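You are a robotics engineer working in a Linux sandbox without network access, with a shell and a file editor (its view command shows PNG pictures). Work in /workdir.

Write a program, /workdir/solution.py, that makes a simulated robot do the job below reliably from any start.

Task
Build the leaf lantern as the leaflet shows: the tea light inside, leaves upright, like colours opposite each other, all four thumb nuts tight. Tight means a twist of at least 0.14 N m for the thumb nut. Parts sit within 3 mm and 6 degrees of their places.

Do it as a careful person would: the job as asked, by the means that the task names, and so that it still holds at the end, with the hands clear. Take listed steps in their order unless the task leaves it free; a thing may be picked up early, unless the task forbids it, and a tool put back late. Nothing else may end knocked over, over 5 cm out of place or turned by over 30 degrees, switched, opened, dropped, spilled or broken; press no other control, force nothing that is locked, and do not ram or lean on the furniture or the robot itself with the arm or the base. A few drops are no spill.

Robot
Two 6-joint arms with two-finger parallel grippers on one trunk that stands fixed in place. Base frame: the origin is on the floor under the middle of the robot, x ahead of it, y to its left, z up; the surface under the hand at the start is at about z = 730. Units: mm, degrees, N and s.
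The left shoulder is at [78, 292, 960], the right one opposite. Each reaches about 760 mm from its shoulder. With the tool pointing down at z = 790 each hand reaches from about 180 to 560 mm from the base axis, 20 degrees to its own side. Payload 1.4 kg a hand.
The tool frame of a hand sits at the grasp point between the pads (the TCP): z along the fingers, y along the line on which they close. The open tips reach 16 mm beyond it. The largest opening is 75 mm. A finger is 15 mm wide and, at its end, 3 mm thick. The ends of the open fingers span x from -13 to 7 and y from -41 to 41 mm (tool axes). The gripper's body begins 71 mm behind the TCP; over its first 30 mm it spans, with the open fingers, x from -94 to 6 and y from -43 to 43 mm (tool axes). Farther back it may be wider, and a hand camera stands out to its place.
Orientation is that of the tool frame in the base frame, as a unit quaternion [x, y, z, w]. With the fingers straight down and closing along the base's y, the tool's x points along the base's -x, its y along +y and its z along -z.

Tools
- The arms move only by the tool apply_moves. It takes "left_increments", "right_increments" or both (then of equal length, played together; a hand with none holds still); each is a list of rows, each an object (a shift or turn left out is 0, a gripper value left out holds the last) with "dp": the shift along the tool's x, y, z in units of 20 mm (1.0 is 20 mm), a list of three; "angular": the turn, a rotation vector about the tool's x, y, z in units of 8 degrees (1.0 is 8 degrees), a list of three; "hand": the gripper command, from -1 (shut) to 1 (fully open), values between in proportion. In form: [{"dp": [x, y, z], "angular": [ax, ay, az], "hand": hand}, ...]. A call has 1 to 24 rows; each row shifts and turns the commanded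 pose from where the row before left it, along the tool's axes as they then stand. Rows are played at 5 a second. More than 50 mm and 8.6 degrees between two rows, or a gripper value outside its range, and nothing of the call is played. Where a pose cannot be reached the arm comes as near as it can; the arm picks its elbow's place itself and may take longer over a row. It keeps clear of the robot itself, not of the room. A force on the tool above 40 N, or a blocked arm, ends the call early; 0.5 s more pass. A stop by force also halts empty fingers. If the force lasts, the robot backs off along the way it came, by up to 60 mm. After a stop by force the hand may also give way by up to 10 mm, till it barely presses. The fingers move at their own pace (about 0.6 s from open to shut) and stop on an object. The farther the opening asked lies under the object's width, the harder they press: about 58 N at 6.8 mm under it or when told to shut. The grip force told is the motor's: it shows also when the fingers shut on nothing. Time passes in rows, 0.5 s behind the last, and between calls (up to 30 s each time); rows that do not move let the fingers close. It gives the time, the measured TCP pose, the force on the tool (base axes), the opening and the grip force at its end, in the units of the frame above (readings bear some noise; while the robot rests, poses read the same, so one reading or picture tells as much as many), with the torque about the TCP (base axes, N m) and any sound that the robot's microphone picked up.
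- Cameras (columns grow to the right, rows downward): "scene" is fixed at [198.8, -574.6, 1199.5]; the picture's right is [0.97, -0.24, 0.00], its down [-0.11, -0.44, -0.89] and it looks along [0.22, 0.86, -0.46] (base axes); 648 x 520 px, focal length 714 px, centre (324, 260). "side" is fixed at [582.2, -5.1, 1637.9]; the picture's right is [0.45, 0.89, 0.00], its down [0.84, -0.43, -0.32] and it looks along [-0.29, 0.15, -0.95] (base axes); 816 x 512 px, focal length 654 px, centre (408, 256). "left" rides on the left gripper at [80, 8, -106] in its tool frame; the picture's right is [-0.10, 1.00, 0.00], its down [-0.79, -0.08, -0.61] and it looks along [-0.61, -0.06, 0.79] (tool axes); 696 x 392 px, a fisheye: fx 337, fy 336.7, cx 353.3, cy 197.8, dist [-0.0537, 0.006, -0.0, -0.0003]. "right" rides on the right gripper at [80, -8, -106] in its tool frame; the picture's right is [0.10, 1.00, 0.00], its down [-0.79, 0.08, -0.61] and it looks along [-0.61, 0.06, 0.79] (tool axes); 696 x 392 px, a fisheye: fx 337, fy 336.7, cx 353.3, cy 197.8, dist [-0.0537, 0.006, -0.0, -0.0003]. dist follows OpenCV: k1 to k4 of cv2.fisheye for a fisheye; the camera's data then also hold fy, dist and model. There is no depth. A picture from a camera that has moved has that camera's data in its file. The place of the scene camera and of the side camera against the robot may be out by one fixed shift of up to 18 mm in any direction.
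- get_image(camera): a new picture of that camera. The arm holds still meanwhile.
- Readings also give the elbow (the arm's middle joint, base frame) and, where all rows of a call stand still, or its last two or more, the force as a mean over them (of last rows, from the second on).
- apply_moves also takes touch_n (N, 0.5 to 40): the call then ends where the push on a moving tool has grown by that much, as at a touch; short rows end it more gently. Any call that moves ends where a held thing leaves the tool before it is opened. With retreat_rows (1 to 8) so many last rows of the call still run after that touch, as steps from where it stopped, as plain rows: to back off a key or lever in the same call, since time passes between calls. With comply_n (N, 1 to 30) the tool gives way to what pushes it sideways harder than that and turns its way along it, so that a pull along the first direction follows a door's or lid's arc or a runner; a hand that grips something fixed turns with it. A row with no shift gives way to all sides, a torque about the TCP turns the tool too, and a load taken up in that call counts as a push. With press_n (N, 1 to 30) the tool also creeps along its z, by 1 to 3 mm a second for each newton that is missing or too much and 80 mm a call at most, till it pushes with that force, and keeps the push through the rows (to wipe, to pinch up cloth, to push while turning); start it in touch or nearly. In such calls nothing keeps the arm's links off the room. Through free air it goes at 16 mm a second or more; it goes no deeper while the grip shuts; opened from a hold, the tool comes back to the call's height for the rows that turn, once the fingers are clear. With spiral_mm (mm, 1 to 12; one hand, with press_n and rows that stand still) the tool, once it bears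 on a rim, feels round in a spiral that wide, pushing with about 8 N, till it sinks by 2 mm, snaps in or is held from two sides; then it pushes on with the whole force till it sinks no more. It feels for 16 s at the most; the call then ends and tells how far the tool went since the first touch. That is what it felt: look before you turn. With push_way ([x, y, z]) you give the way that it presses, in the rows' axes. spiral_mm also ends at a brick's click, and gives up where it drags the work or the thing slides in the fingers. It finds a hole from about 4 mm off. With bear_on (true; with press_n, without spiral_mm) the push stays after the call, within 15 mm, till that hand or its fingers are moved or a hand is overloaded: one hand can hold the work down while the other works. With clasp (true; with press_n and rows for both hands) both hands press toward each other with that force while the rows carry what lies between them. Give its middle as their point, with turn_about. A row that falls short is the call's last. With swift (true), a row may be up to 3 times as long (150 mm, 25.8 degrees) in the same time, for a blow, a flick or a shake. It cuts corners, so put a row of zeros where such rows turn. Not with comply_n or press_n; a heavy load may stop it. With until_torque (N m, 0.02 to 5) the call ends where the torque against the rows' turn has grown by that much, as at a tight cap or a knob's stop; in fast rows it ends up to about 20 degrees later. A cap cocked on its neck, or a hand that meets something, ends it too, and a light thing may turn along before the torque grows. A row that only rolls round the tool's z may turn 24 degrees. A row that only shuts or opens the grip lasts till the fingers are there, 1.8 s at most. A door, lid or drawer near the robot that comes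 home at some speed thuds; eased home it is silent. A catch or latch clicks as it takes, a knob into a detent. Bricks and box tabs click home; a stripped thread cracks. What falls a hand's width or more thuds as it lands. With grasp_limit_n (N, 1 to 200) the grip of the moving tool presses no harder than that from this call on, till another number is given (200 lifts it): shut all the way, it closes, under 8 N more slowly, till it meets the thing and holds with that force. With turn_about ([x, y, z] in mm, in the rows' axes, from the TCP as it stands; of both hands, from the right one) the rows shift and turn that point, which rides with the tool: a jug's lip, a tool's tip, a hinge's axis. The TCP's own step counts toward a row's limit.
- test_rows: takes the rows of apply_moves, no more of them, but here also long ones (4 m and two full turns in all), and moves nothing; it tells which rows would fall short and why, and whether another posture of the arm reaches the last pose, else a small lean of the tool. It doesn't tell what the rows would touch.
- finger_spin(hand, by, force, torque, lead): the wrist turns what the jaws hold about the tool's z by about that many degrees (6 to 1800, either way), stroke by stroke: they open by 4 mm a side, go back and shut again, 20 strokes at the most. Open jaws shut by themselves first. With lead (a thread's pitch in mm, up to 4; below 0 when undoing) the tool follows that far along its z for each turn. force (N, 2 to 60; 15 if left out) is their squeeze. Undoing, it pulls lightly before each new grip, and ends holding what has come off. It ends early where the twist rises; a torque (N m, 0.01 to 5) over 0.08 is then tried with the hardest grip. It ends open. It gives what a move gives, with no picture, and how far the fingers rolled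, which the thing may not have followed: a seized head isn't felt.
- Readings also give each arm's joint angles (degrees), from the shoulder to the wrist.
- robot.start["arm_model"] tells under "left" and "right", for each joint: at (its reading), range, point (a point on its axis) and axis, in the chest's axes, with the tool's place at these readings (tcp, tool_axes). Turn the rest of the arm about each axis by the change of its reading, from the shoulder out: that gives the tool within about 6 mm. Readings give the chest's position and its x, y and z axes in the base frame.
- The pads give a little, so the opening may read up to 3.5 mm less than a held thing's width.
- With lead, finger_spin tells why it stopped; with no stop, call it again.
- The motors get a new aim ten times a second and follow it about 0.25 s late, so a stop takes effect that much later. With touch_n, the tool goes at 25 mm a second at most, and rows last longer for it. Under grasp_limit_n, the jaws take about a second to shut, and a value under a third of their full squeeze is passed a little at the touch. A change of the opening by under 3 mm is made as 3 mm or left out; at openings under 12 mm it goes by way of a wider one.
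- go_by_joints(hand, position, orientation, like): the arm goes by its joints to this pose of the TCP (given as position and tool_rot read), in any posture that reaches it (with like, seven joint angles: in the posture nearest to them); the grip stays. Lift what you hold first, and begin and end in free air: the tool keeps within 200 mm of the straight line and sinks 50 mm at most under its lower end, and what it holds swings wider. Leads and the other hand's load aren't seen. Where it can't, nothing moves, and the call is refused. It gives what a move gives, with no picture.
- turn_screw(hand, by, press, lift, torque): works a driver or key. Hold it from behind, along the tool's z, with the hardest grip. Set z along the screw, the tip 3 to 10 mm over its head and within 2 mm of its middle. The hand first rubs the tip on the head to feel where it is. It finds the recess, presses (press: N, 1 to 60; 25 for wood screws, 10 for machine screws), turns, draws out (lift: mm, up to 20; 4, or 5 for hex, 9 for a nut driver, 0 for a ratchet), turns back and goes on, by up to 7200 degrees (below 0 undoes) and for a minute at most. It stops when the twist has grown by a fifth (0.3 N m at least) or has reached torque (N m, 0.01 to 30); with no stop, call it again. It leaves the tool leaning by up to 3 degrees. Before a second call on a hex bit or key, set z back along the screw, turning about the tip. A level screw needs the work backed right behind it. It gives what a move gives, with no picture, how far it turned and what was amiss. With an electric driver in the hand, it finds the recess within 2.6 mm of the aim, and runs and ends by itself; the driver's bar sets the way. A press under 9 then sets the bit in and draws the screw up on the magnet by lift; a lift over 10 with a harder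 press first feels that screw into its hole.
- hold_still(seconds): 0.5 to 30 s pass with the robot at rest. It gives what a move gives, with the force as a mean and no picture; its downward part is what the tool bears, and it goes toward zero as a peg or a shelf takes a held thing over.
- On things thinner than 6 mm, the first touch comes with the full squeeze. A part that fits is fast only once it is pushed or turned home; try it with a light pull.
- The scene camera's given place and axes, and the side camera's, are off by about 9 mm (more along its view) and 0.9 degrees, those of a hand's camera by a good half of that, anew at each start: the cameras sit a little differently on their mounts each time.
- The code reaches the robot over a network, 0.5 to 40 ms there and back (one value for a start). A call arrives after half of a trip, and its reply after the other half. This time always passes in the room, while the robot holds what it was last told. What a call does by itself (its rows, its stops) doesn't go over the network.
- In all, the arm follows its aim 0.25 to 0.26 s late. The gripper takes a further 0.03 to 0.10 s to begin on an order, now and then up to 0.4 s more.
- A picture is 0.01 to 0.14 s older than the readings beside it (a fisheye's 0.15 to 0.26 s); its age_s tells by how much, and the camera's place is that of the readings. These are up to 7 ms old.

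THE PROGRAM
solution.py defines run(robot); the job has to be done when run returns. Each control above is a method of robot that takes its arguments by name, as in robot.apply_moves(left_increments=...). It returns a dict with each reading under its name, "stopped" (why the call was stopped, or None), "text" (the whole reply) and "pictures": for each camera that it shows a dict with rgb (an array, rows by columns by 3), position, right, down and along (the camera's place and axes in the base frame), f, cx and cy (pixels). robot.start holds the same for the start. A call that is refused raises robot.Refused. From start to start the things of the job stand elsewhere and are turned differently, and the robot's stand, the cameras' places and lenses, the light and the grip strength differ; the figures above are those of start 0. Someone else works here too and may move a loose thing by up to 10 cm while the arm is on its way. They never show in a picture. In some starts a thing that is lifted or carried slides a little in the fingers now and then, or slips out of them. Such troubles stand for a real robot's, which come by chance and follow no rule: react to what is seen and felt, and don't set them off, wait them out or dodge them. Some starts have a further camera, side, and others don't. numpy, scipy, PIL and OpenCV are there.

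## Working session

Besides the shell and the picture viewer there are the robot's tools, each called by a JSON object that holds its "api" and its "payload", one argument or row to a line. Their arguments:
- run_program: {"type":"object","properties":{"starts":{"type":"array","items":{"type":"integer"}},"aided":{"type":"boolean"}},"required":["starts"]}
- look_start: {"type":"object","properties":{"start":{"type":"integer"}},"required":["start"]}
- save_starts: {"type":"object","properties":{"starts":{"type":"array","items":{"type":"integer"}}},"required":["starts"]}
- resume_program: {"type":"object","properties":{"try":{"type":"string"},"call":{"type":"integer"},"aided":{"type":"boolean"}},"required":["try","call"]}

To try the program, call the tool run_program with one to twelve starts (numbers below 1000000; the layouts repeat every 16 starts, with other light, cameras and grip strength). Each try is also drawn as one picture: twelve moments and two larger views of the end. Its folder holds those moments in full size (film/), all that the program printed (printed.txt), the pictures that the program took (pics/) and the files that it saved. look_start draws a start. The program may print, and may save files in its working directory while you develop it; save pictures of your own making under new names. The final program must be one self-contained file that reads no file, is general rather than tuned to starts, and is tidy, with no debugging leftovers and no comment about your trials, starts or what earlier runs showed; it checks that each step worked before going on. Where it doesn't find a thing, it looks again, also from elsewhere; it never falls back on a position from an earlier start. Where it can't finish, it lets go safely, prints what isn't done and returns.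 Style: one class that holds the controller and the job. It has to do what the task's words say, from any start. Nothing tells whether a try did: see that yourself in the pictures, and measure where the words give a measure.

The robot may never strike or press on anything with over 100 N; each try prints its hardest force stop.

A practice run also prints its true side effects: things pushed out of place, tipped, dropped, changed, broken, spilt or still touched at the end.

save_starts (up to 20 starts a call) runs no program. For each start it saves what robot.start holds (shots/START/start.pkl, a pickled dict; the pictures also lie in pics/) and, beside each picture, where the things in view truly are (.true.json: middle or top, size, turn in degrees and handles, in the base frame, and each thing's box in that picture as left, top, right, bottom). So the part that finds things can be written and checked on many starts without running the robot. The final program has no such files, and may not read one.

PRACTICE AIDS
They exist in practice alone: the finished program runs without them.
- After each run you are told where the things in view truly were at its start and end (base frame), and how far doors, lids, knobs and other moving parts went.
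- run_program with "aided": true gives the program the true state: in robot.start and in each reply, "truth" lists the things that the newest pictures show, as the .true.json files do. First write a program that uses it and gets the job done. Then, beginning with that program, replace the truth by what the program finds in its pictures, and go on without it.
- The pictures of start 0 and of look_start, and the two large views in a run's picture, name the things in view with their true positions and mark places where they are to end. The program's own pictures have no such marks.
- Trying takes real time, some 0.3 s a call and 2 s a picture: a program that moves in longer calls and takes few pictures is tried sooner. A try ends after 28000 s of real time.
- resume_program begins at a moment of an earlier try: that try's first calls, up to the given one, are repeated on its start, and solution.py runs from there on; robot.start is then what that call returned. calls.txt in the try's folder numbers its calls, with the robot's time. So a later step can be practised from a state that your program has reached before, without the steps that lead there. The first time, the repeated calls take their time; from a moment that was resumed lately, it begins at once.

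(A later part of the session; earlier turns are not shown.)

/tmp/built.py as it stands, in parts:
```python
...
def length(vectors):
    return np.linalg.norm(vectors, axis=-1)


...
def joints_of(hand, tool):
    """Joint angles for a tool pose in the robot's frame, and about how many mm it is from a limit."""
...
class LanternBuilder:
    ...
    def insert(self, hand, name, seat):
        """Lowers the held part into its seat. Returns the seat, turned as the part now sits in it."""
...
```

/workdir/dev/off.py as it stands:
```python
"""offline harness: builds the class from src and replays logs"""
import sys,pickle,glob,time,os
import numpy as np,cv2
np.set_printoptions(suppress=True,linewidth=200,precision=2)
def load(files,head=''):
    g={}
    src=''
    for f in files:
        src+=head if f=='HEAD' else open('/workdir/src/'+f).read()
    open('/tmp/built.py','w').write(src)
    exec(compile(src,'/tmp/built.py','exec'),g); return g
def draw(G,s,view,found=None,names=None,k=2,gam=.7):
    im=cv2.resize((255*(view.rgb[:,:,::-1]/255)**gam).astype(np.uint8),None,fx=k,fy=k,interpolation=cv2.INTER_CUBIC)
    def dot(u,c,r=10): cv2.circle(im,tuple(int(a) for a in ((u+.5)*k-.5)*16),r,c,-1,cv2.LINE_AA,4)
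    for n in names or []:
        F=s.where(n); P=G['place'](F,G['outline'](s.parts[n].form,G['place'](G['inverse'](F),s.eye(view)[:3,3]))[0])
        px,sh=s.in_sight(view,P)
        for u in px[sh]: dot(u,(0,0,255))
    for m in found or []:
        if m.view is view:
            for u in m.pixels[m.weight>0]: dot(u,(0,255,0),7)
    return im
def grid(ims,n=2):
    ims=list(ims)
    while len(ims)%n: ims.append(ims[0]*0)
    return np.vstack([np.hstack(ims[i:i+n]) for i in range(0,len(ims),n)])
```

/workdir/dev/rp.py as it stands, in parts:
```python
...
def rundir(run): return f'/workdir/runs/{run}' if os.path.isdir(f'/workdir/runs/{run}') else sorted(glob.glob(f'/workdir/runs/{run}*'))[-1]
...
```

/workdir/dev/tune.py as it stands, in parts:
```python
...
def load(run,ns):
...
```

View /workdir/v/a.png

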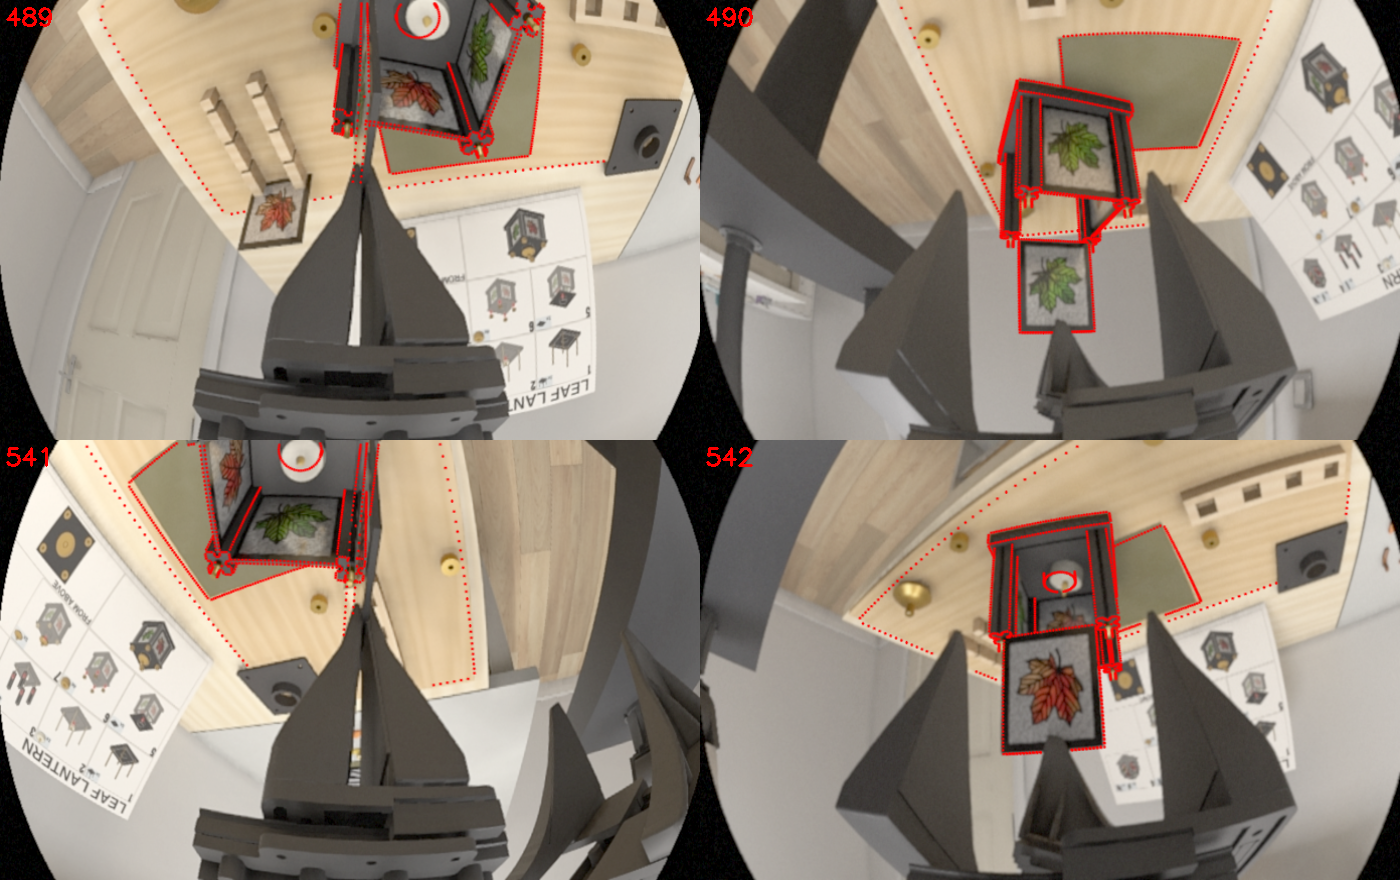

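```bash
cd /workdir; cat > /tmp/t6.py <<'EOF'
import sys; sys.path.insert(0,'/workdir/dev')
from rp import *
D=[]
for run in ('020_start4','020_start12','014_start30','014_start6'):
    f=open(rundir(run)+'/moves.pkl','rb')
    while True:
        try: n,h,a0,r0,a1,r1,F,J=pickle.load(f)
        except EOFError: break
        q=[joints_of(h,x)[0] for x in(a0,r0,a1,r1)]
        if abs(F[2])<3.5 and length((a1-r1)[:3,3])>1e-6: D.append((q[0]-q[1],q[2]-q[0],q[2]-q[3],length((a1-a0)[:3,3]),hash((run,h))%1000))
L0,DQ,L1,S,ID=[np.array(x) for x in zip(*D)]
print(len(D))
for j in range(6):
    print('joint',j+1)
    for lo,hi in((0,1e-4),(1e-4,.15),(.15,.4),(.4,1),(1,3),(3,200)):
        m=(abs(DQ[:,j])>=lo)&(abs(DQ[:,j])<hi)&(abs(L0[:,j])<2)
        if m.sum()<12: continue
        A=np.c_[L0[m,j],DQ[m,j] if hi<=1 else np.sign(DQ[m,j]),np.ones(m.sum())]; c=np.linalg.lstsq(A,L1[m,j],rcond=None)[0]
        print('   |dq|<%g n=%d  lead0 %.2f dq %.2f const %.2f  resid %.2f  sd(L1) %.2f sd(L1-L0) %.2f'%(hi,m.sum(),*c,(A@c-L1[m,j]).std(),L1[m,j].std(),(L1-L0)[m,j].std()))
EOF
python /tmp/t6.py
```

```text
1504
joint 1
   |dq|<0.0001 n=222  lead0 0.89 dq 0.00 const 0.01  resid 0.09  sd(L1) 0.19 sd(L1-L0) 0.09
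   |dq|<0.15 n=794  lead0 0.74 dq 0.04 const 0.00  resid 0.09  sd(L1) 0.13 sd(L1-L0) 0.10
   |dq|<0.4 n=164  lead0 0.67 dq 0.17 const 0.00  resid 0.11  sd(L1) 0.17 sd(L1-L0) 0.12
   |dq|<1 n=51  lead0 0.72 dq 0.11 const 0.01  resid 0.12  sd(L1) 0.25 sd(L1-L0) 0.16
   |dq|<3 n=19  lead0 0.60 dq 0.09 const 0.02  resid 0.12  sd(L1) 0.14 sd(L1-L0) 0.16
   |dq|<200 n=254  lead0 0.33 dq 0.02 const 0.02  resid 0.23  sd(L1) 0.24 sd(L1-L0) 0.27
joint 2
   |dq|<0.0001 n=175  lead0 0.89 dq -639.07 const -0.01  resid 0.18  sd(L1) 0.54 sd(L1-L0) 0.19
   |dq|<0.15 n=385  lead0 0.90 dq -0.02 const -0.04  resid 0.18  sd(L1) 0.51 sd(L1-L0) 0.19
   |dq|<0.4 n=250  lead0 0.90 dq 0.19 const -0.01  resid 0.22  sd(L1) 0.55 sd(L1-L0) 0.23
   |dq|<1 n=145  lead0 0.92 dq 0.09 const -0.12  resid 0.27  sd(L1) 0.57 sd(L1-L0) 0.28
   |dq|<3 n=224  lead0 0.83 dq 0.09 const -0.03  resid 0.30  sd(L1) 0.53 sd(L1-L0) 0.32
   |dq|<200 n=298  lead0 0.34 dq 0.07 const 0.11  resid 0.37  sd(L1) 0.40 sd(L1-L0) 0.45
joint 3
   |dq|<0.0001 n=168  lead0 0.77 dq 0.00 const -0.01  resid 0.33  sd(L1) 0.61 sd(L1-L0) 0.37
   |dq|<0.15 n=217  lead0 0.72 dq 0.20 const -0.00  resid 0.33  sd(L1) 0.51 sd(L1-L0) 0.36
   |dq|<0.4 n=268  lead0 0.71 dq -0.10 const -0.02  resid 0.36  sd(L1) 0.49 sd(L1-L0) 0.39
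   |dq|<1 n=153  lead0 0.78 dq -0.10 const -0.10  resid 0.48  sd(L1) 0.67 sd(L1-L0) 0.51
   |dq|<3 n=259  lead0 0.72 dq 0.06 const -0.03  resid 0.47  sd(L1) 0.63 sd(L1-L0) 0.50
   |dq|<200 n=403  lead0 0.40 dq 0.14 const -0.15  resid 0.52  sd(L1) 0.57 sd(L1-L0) 0.61
joint 4
   |dq|<0.0001 n=176  lead0 0.61 dq 0.00 const -0.10  resid 0.37  sd(L1) 0.51 sd(L1-L0) 0.43
   |dq|<0.15 n=221  lead0 0.81 dq 0.16 const -0.07  resid 0.27  sd(L1) 0.51 sd(L1-L0) 0.29
   |dq|<0.4 n=217  lead0 0.80 dq 0.09 const -0.05  resid 0.31  sd(L1) 0.52 sd(L1-L0) 0.33
   |dq|<1 n=118  lead0 0.87 dq 0.18 const -0.04  resid 0.47  sd(L1) 0.79 sd(L1-L0) 0.48
   |dq|<3 n=205  lead0 0.88 dq 0.31 const 0.11  resid 0.57  sd(L1) 0.78 sd(L1-L0) 0.64
   |dq|<200 n=491  lead0 0.45 dq 0.12 const -0.03  resid 0.46  sd(L1) 0.51 sd(L1-L0) 0.53
joint 5
   |dq|<0.0001 n=226  lead0 0.81 dq 0.00 const 0.00  resid 0.15  sd(L1) 0.37 sd(L1-L0) 0.17
   |dq|<0.15 n=595  lead0 0.92 dq 0.37 const -0.01  resid 0.13  sd(L1) 0.39 sd(L1-L0) 0.14
   |dq|<0.4 n=290  lead0 0.86 dq 0.31 const -0.03  resid 0.20  sd(L1) 0.44 sd(L1-L0) 0.21
   |dq|<1 n=89  lead0 0.84 dq 0.30 const -0.09  resid 0.23  sd(L1) 0.64 sd(L1-L0) 0.28
   |dq|<3 n=78  lead0 0.65 dq 0.09 const -0.06  resid 0.33  sd(L1) 0.50 sd(L1-L0) 0.40
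   |dq|<200 n=224  lead0 0.53 dq 0.14 const 0.02  resid 0.36  sd(L1) 0.41 sd(L1-L0) 0.42
joint 6
   |dq|<0.0001 n=218  lead0 0.88 dq 0.00 const 0.02  resid 0.16  sd(L1) 0.41 sd(L1-L0) 0.17
   |dq|<0.15 n=567  lead0 0.69 dq 0.51 const 0.01  resid 0.12  sd(L1) 0.20 sd(L1-L0) 0.14
   |dq|<0.4 n=324  lead0 0.59 dq 0.44 const 0.04  resid 0.18  sd(L1) 0.29 sd(L1-L0) 0.22
   |dq|<1 n=79  lead0 0.64 dq 0.28 const 0.04  resid 0.22  sd(L1) 0.40 sd(L1-L0) 0.32
   |dq|<3 n=17  lead0 0.21 dq 0.13 const -0.01  resid 0.21  sd(L1) 0.26 sd(L1-L0) 0.70
   |dq|<200 n=292  lead0 0.58 dq 0.25 const 0.06  resid 0.36  sd(L1) 0.47 sd(L1-L0) 0.47
```

```bash
cd /workdir; wc -l src/* dev/*.py dev/*.sh; cat src/a_geometry.py src/b1_kit.py
```

```text
   226 src/a_geometry.py
   184 src/b1_kit.py
    48 src/b2_arm.py
   223 src/c_class.py
   210 src/d_vision.py
   150 src/e_find.py
    94 src/f_survey.py
   154 src/g_plan.py
   187 src/h_handle.py
    66 src/i_nuts.py
    72 src/j_job.py
     4 src/z_run.py
    29 dev/aik.py
    32 dev/ba0.py
    78 dev/ba1.py
   103 dev/ba2.py
    12 dev/crop.py
    97 dev/devmix.py
    61 dev/dry.py
     2 dev/ed.py
    26 dev/edge0.py
    25 dev/feas.py
    21 dev/fing.py
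    46 dev/fing2.py
    17 dev/ik_part.py
    70 dev/lib0.py
    10 dev/mont.py
    26 dev/off.py
    37 dev/p1.py
    36 dev/p2.py
    14 dev/reach.py
    18 dev/reach2.py
    42 dev/rp.py
     9 dev/show1.py
    26 dev/sv.py
    12 dev/t1.py
    45 dev/t2.py
     9 dev/t3.py
    33 dev/t4.py
     5 dev/t5.py
    36 dev/tune.py
    29 dev/vis0.py
    56 dev/x1.py
    19 dev/x2.py
     7 dev/x3.py
    13 dev/x4.py
    16 dev/x5.py
    16 dev/x6.py
    15 dev/x7.py
     4 dev/x8.py
    42 dev/xlib.py
    11 dev/l2.sh
     3 dev/lg.sh
     5 dev/mk.sh
     3 dev/nl.sh
  2834 total
"""Builds the leaf lantern with two arms, guided by the cameras on the hands.

All poses are 4 x 4 matrices in mm. The frame of the job is the robot's base frame with the
work board fixed in it; every look fits the outlines of the known parts to the pictures, which
gives the true pose of the hands and of the parts, whatever the arms' own readings say.
"""
from copy import copy
from functools import lru_cache
from types import SimpleNamespace

import cv2
import numpy as np
from scipy.linalg import block_diag
from scipy.spatial import ConvexHull, cKDTree
from scipy.spatial.transform import Rotation

HANDS = ("left", "right")
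OTHER = {"left": "right", "right": "left"}
SIDE = {"left": 1, "right": -1}
X, Y, Z = np.eye(3)


# ---------------------------------------------------------------------------- poses

def turn(vector):
    """Rotation matrix of a rotation vector in degrees."""
    return cv2.Rodrigues(np.radians(np.asarray(vector, float)))[0]


def turn_of(matrix):
    """Rotation vector, in degrees, of a rotation matrix or a pose."""
    return Rotation.from_matrix(matrix[:3, :3]).as_rotvec(degrees=True)


def pose(position=(0, 0, 0), rotation=np.eye(3)):
    result = np.eye(4)
    result[:3, :3], result[:3, 3] = rotation, position
    return result


def upright(position, yaw=0.0):
    return pose(position, turn(Z * yaw))


def pointing(position, yaw=0.0, tilt=0.0, roll=0.0):
    """Tool pose: fingers down, tilted toward the heading yaw and rolled about that heading."""
    return pose(position, turn(Z * yaw) @ turn(X * roll) @ turn(-Y * tilt) @ np.diag([-1.0, 1, -1]))


def inverse(frame):
    return pose(-frame[:3, :3].T @ frame[:3, 3], frame[:3, :3].T)


def place(frame, points):
    return np.asarray(points, float) @ frame[:3, :3].T + frame[:3, 3]


def shifted(frame, shift):
    return pose(frame[:3, 3] + shift, frame[:3, :3])


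def nudged(frame, twist):
    """The frame shifted and turned along its own axes."""
    return frame @ pose(twist[:3], turn(twist[3:]))


def twist_between(start, end):
    step = inverse(start) @ end
    return np.r_[step[:3, 3], turn_of(step)]


def between(start, end, share):
    return nudged(start, share * twist_between(start, end))


def carried_spread(frame, doubt):
    """Covariance of a pose whose doubt is given along and about the axes of a frame fixed in it."""
    rotation, lever = frame[:3, :3], np.cross(frame[:3, 3], np.radians(frame[:3, :3].T)).T
    effect = np.block([[rotation, lever], [np.zeros((3, 3)), rotation]])
    return effect @ np.diag(np.square(doubt)) @ effect.T


def yaw_of(frame):
    return np.degrees(np.arctan2(frame[1, 0], frame[0, 0]))


def lean_of(frame):
    return np.degrees(np.arccos(np.clip(frame[2, 2], -1, 1)))


def wrap(angle, period=360.0):
    return (angle + period / 2) % period - period / 2


def length(vectors):
    return np.linalg.norm(vectors, axis=-1)


def unit(vectors):
    return vectors / (length(vectors)[..., None] + 1e-12)


def circle(count):
    angles = (np.arange(count) + 0.5) * 2 * np.pi / count
    return np.stack([np.cos(angles), np.sin(angles), 0 * angles], 1)


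# ---------------------------------------------------------------------------- lenses

def project(lens, points):
    """Pixels of points given in a camera's frame."""
    x, y, z = np.moveaxis(points, -1, 0)
    if lens.get("model") != "fisheye":
        z = np.maximum(z, 1e-6)
        return np.stack([lens["f"] * x / z + lens["cx"], lens["f"] * y / z + lens["cy"]], -1)
    radius = np.hypot(x, y) + 1e-9
    angle = np.minimum(np.arctan2(radius, z), 1.6)
    scale = angle * np.polyval([*lens["dist"][::-1], 1], angle ** 2) / radius
    return np.stack([lens["f"] * scale * x + lens["cx"], lens["fy"] * scale * y + lens["cy"]], -1)


def camera_pose(picture):
    axes = np.array([picture["right"], picture["down"], picture["along"]]).T
    return pose(picture["position"], Rotation.from_matrix(axes).as_matrix())


# ---------------------------------------------------------------------------- shapes
# A shape is a list of pieces. An edge sample is a row of point, tangent and the normals of the
# two faces that meet there; a barrel is a round wall, whose outline depends on the viewpoint; a
# solid is a convex lump that hides what lies behind it.

def edge(start, end, face, other_face, step=3.0):
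    start, end = np.array(start, float), np.array(end, float)
    count = max(1, int(length(end - start) / step))
    points = start + (np.arange(count)[:, None] + 1) / (count + 1) * (end - start)
    return [("edge", np.hstack([points, np.tile(np.r_[unit(end - start), face, other_face], (count, 1))]))]


def rim(corners, height, facing=1, step=3.0):
    """Edges of a level polygon: anticlockwise round a lump, clockwise round a hollow."""
    pieces = []
    for a, b in zip(corners, np.roll(corners, -1, 0)):
        a, b = np.r_[a, height], np.r_[b, height]
        pieces += edge(a, b, unit(np.cross(b - a, Z)), facing * Z, step)
    return pieces


def rectangle(half_x, half_y, x=0.0, y=0.0):
    return np.array([[-1, -1], [1, -1], [1, 1], [-1, 1]]) * [half_x, half_y] + [x, y]


def uprights(corners, low, high, step=3.0):
    pieces = []
    for before, here, after in zip(np.roll(corners, 1, 0), corners, np.roll(corners, -1, 0)):
        faces = [unit(np.cross(np.r_[side, 0], Z)) for side in (here - before, after - here)]
        pieces += edge(np.r_[here, low], np.r_[here, high], *faces, step)
    return pieces


def solid(points):
    points = np.array(points, float)
    planes = np.unique(ConvexHull(points).equations.round(6), axis=0)
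    middle = (points.min(0) + points.max(0)) / 2
    return [("solid", SimpleNamespace(points=points, planes=planes, middle=middle, radius=length(points - middle).max()))]


def lump(corners, low, high):
    return solid([[*corner, z] for corner in corners for z in (low, high)])


def block(corners, low, high, step=3.0):
    return rim(corners, high, 1, step) + rim(corners, low, -1, step) + uprights(corners, low, high, step) + lump(corners, low, high)


def ring(radius, height, facing=1, outward=1, x=0.0, y=0.0, step=2.0):
    out = circle(max(8, int(2 * np.pi * radius / step)))
    return [("edge", np.hstack([radius * out + [x, y, height], np.cross(Z, out), outward * out, 0 * out + facing * Z]))]


def barrel(radius, low, high, x=0.0, y=0.0, step=3.0):
    count = max(2, int((high - low) / step))
    heights = low + (high - low) * (np.arange(count) + 1) / (count + 1)
    return [("barrel", np.array([[x, y, z, radius] for z in heights]))] + lump(radius * circle(12)[:, :2] + [x, y], low, high)


def drum(radius, low, high, step=2.0):
    return ring(radius, high, 1, step=step) + ring(radius, low, -1, step=step) + barrel(radius, low, high, step=step)


def shape(pieces, dark=False):
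    def of(kind):
        return [piece for name, piece in pieces if name == kind]
    return SimpleNamespace(edges=np.vstack(of("edge") + [np.zeros((0, 12))]), barrels=np.vstack(of("barrel") + [np.zeros((0, 4))]),
                           solids=of("solid"), dark=dark)


def outline(form, eye):
    """Points, tangents and outward directions (zero on a crease) of the edges that face the eye, and which are dark inside."""
    points, tangents, one, two = np.split(form.edges, 4, 1)
    sight = unit(eye - points)
    first, second = (sight * one).sum(1), (sight * two).sum(1)
    seen = np.maximum(first, second) > 0.03
    outward = (one + two) * (np.minimum(first, second) < 0)[:, None]
    axis, radius = form.barrels[:, :3], form.barrels[:, 3:]
    toward = (eye - axis) * [1, 1, 0]
    cosine = np.minimum(radius / (length(toward)[:, None] + 1e-9), 1)
    walls = [unit(toward) * cosine + side * np.cross(Z, unit(toward)) * np.sqrt(1 - cosine ** 2) for side in (1, -1)]
    return (np.vstack([points[seen], *(axis + radius * wall for wall in walls)]), np.vstack([tangents[seen], np.tile(Z, (2 * len(axis), 1))]),
            np.vstack([outward[seen], *walls]), np.repeat([form.dark, False], [seen.sum(), 2 * len(axis)]))


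def hidden(form, eye, points, margin):
    """Which points the shape, grown by the margin, hides from the eye (all in its own frame)."""
    result = np.zeros(len(points), bool)
    rays = points - eye
    squares = (rays ** 2).sum(1)
    for body in form.solids:
        share = np.clip(rays @ (body.middle - eye) / squares, 0, 1)
        near = np.nonzero(length(eye + share[:, None] * rays - body.middle) < body.radius + 2 * abs(margin))[0]
        if len(near):
            slope = rays[near] @ body.planes[:, :3].T
            slope[np.abs(slope) < 1e-9] = 1e-9
            crossing = (margin - body.planes @ np.r_[eye, 1]) / slope
            enter = np.where(slope < 0, crossing, 0).max(1)
            result[near] |= enter < np.minimum(np.where(slope > 0, crossing, 1).min(1), 1)
    return result


# ---------------------------------------------------------------------------- the kit
# Each part has its origin in the middle of its foot. The board's is in the middle of its top.

BOARD_TOP = 739.0                           # about; in the robot's frame
BOARD, TABLE = np.array([175.0, 360.0]), -9.0  # half the board's size, and the height of the table under it
MAT = np.array([55.0, 0.0, 1.0])            # middle of the mat's top on the board
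BASE_TOP, SEAT, ROD_TIP = 15.0, 11.0, 126.0  # heights on the base: its top, its hollows, the rods' tips
CORNERS = rectangle(50, 50)                 # the rods
POST_HEIGHT, PANE_HEIGHT, NUT_HEIGHT, DOME_PLUG = 100.0, 98.0, 14.1, 10.0
ROOF_PLATE, ROOF_HEIGHT, COLLAR = 5.7, 21.8, 26.0
ROOF_SEAT = SEAT + POST_HEIGHT
NUT_DOWN = ROOF_SEAT + ROOF_PLATE
NUT_LEAD_IN, NUT_GRIP, PITCH = 3.4, 4.0, 1.0  # how far a nut slips on unturned, how high the fingertips hold it, its thread
CELL = 1.5                                  # grid on which things are searched for
PAD = np.array([0.0, 0.0, 7.0])             # middle of the pads in the tool frame


def board_shape():
    return shape(rim(rectangle(95, 95, *MAT[:2]), MAT[2], step=4) + rim(rectangle(*BOARD), 0, step=12))


def room_shape():
    """The racks, and the leaflet that leans back behind the board."""
    pieces = lump(rectangle(18, 108, -50, 232.5), 0, 12)
    for y in (-265, -205):
        pieces += lump(rectangle(83, 6, 62.5, y), 0, 21)
    for step in range(12):
        pieces += lump(rectangle(80, 360, 280 + 13 * step), TABLE, 25 * step + 15)
    return shape(pieces)


def base_shape():
    pieces = block(rectangle(66, 66), 0, BASE_TOP)
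    for x, y in CORNERS:
        pieces += barrel(3, BASE_TOP, ROD_TIP - 10, x, y, step=4) + barrel(3, ROD_TIP - 10, ROD_TIP - 1, x, y, step=1.5)
    return shape(pieces, dark=True)


def post_shape():
    quarter = np.array([[-10, -10], [-2.2, -10], [-2.2, -6], [2.2, -6], [2.2, -10]])
    section = np.vstack([quarter @ turn(Z * angle)[:2, :2].T for angle in (0, 90, 180, 270)])
    square = rectangle(10, 10)
    return shape(rim(section, POST_HEIGHT, 1, 2) + rim(section, 0, -1, 2) + uprights(square, 0, POST_HEIGHT)
                 + lump(square, 0, POST_HEIGHT), dark=True)


def pane_shape():
    return shape(block(rectangle(43, 1.5), 0, PANE_HEIGHT), dark=True)


def roof_shape():
    pieces = block(rectangle(66, 66), 0, ROOF_PLATE) + barrel(COLLAR, ROOF_PLATE, ROOF_HEIGHT)
    pieces += ring(19.9, ROOF_HEIGHT, outward=-1) + ring(COLLAR, ROOF_HEIGHT)
    return shape(pieces, dark=True)


def nut_shape():
    return shape(drum(10.8, 4, NUT_HEIGHT, 1.5) + ring(3.3, NUT_HEIGHT, outward=-1, step=1) + lump(6 * circle(8)[:, :2], 0, 4))


def light_shape():
    return shape(drum(18.3, 0, 16) + lump(3.5 * circle(6)[:, :2], 16, 33))


def dome_shape():
    cap = np.vstack([29 * circle(16) + (DOME_PLUG + 1) * Z, 8 * circle(16) + 21.5 * Z])
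    return shape(ring(29, DOME_PLUG + 1) + ring(5.5, 36.7, step=1) + barrel(6, 22, 36, step=1.5) + solid(cap)
                 + lump(18 * circle(12)[:, :2], 0, DOME_PLUG))


def platform_shape():
    """The front of the robot, in its own frame, with the margin that the arms keep from it."""
    pieces = lump(rectangle(160, 410), BOARD_TOP, 868)
    for side in (-1, 1):
        pieces += lump(65 * circle(12)[:, :2] + [60, 300 * side], 868, 1030)
    return shape(pieces)


def gripper_shape(opening):
    """The outlines of the fingers as the hand's own camera sees them, and the bulk of the hand."""
    pieces = []
    for side in (-1, 1):
        def at(x, y, z):
            return np.array([x, side * (opening / 2 + y), z])
        tip, knuckle, root = at(7, 2.89, 16), at(7.1, 7.65, -11.7), at(7.05, 21.95, -46.1)
        pieces += edge(tip, knuckle, X, side * Y, 1.5) + edge(knuckle, root, X, side * Y, 1.5)
        pieces += edge(at(-19, 0.15, -1), at(-48, 2.05, -33), -side * Y, -X + Z, 1.5)
        pieces += edge(at(7, 1.3, 16), at(7, 2.5, 16), X, Z)
        pieces += solid([tip, knuckle, at(7, 0, 16), at(-8, 0, 16), at(-8, 3, 16), at(7, 0, -11.7), at(-29, 1, -11.7), at(-29, 6, -11.7)])
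        pieces += solid([knuckle, at(7, 0, -11.7), at(-29, 1, -11.7), at(-29, 6, -11.7), at(7, 25, -53), at(7, 25, -71),
                         at(7, 3, -71), at(-85, 4, -71), at(-85, 25, -71)])
    pieces += lump(rectangle(50, 44, -44), -101, -68) + lump(36 * circle(8)[:, :2] + [-44, 0], -260, -101)
    pieces += lump(rectangle(38, 12, 30), -132, -108)
    return shape(pieces, dark=True)


def skin(form, spacing=6.0):
    """Points that cover the solids of a shape."""
    points = []
    for body in form.solids:
        for a, b, c in body.points[ConvexHull(body.points).simplices]:
            count = int(max(length(b - a), length(c - a), length(c - b)) / spacing) + 1
            shares = np.array([(i, j) for i in range(count + 1) for j in range(count + 1 - i)]) / count
            points.append(a + shares @ [b - a, c - a])
    points = np.vstack(points)
    return points[np.unique((points / (0.6 * spacing)).round(), axis=0, return_index=True)[1]]


@lru_cache(maxsize=None)
def gripper_skin(opening):
    return skin(shape([("solid", body) for body in gripper_shape(opening).solids] + lump(rectangle(17, 24, 82), -126, -90)))


def grip(height, tilt, yaw=0.0, roll=0.0):
    """Tool pose in a part's frame with the middle of the pads at that height."""
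    return pointing(height * Z, yaw, tilt, roll) @ pose(-PAD)


def grip_above(height, tilt, yaw=0.0):
    """The same, with the lowest corner of the fingers at that height."""
    return grip(height + 9 * np.cos(np.radians(tilt)) + 7.5 * abs(np.sin(np.radians(tilt))), tilt, yaw)


def squared(tool):
    """The grip that this one turns into once the part is free to lie flat against the pads."""
    pads = tool @ pose(PAD)
    return pose(pads[:3, 3], turn(np.degrees(np.cross(pads[:3, 1], unit(pads[:3, 1] * [1, 1, 0])))) @ pads[:3, :3]) @ pose(-PAD)


def stance(top, height, symmetry, frame=np.eye(4)):
    """A way for a part to rest: the level outline that it then shows, at that height, and its frame."""
    edges = shape(top).edges
    return SimpleNamespace(edges=edges, height=height, frame=frame, radius=length(edges[:, :2]).max(),
                           yaws=list(np.arange(0, symmetry, 2.5)) or [0.0])


def kind(form, title, width, opening, release, rise, lift, symmetry, grips, stances):
    """What the robot needs to know about a kind of part.

    width is what the jaws read on it, opening what they need to go round it and release to leave it; they come down to it from
    rise mm above; lift frees it from where it stands; it looks the same after a turn of symmetry degrees; grips are pairs of a
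    cost and a tool pose in its frame."""
    return SimpleNamespace(form=form, skin=skin(form), title=title, width=width, opening=opening, release=release, rise=rise, lift=lift,
                           turns=[upright([0, 0, 0], yaw) for yaw in range(0, 360, symmetry)], grips=grips, stances=stances)


def seat(frame, entry=0.0, hover=25.0, parent="base", sweep=0):
    """A place for a part. From entry mm above, it is guided; it comes down from hover mm above; there it is turned by sweep degrees."""
    return SimpleNamespace(frame=frame, entry=entry, hover=hover, parent=parent, sweep=sweep)


TILTS = (0, 10, 20, 30, 40, -15, -30)
PLATE = rim(rectangle(66, 66), 0, step=CELL)
COLLAR_GRIPS = [(abs(t - 20) / 5, grip_above(ROOF_PLATE + 2.5, t, yaw)) for t in TILTS[:5] for yaw in range(0, 360, 15)]
KINDS = {
    "base": kind(base_shape(), "base", 5, 24, 22, 55, 0, 360,
                 [(abs(t - 20) / 5, pose([*corner, 0]) @ grip(90, t, np.degrees(np.arctan2(*-corner[::-1])) + yaw))
                  for t in TILTS[:5] for corner in CORNERS for yaw in range(-75, 76, 25)], [stance(PLATE, BASE_TOP, 90)]),
    "lantern": kind(base_shape(), "lantern", 50.5, 70, 66, 35, 8, 360, [(cost, pose(ROOF_SEAT * Z) @ tool) for cost, tool in COLLAR_GRIPS],
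                    [stance(PLATE, ROOF_SEAT + ROOF_PLATE, 90)]),
    "light": kind(light_shape(), "tea light", 35.5, 52, 41, 45, 45, 15, [(abs(t - 10) / 5, grip_above(5, t)) for t in TILTS],
                  [stance(ring(18.3, 0, step=1), 16, 0)]),
    "post": kind(post_shape(), "post", 19.3, 35, 30, 48, 45, 90,
                 [(abs(t - 20) / 5 + (h - 70) / 5, grip(h, t)) for t in range(0, 51, 5) for h in (70, 84)],
                 [stance(rim(rectangle(10, 10), 0, step=1), POST_HEIGHT, 90)]),
    "pane": kind(pane_shape(), "pane", 2.1, 22, 14, 30, 30, 180,
                 [(abs(t - 15) / 5, grip(86, t)) for t in range(0, 51, 5)]
                 + [(abs(t - 15) / 5 + 4 + abs(roll), grip(90, t, 0, roll)) for t in (5, 15, 25) for roll in range(-19, 20, 2)], []),
    "roof": kind(roof_shape(), "roof", 50.5, 70, 64, 45, 45, 90, [entry for k, entry in enumerate(COLLAR_GRIPS) if k % 24 < 6],
                 [stance(PLATE, ROOF_PLATE, 90)]),
    "nut": kind(nut_shape(), "thumb nut", 20, 35, 32, 45, 45, 15, [(abs(t - 10) / 5, grip_above(NUT_GRIP, t)) for t in TILTS],
                [stance(ring(10.8, 0, step=1), NUT_HEIGHT, 0)]),
    "dome": kind(dome_shape(), "dome", 11, 28, 24, 45, 45, 15, [(abs(t - 15) / 5, grip_above(24, t)) for t in TILTS],
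                 [stance(ring(29, 0, step=1), DOME_PLUG + 1, 0)]),
}
POSTS, PANES, NUTS = ([f"{name}{k}" for k in range(4)] for name in ("post", "pane", "nut"))
LIGHT_SEAT = seat(pose(12 * Z), 3, 120)
POST_SEATS = [seat(pose([*CORNERS[k], SEAT]), ROD_TIP - SEAT, 125) for k in (1, 2, 0, 3)]
PANE_SEATS = [seat(upright([x, y, SEAT], 90 * (y == 0)), POST_HEIGHT, 110) for x, y in ((50, 0), (0, 50), (0, -50), (-50, 0))]
NUT_SEATS = [seat(pose([*CORNERS[k], ROD_TIP - NUT_LEAD_IN]), NUT_LEAD_IN, 18, sweep=60) for k in (1, 3, 2, 0)]
ROOF_PLACE = seat(pose(ROOF_SEAT * Z), ROD_TIP - ROOF_SEAT, 25)
DOME_SEAT = seat(pose((ROOF_SEAT + ROOF_HEIGHT - DOME_PLUG) * Z), DOME_PLUG, 22)
```

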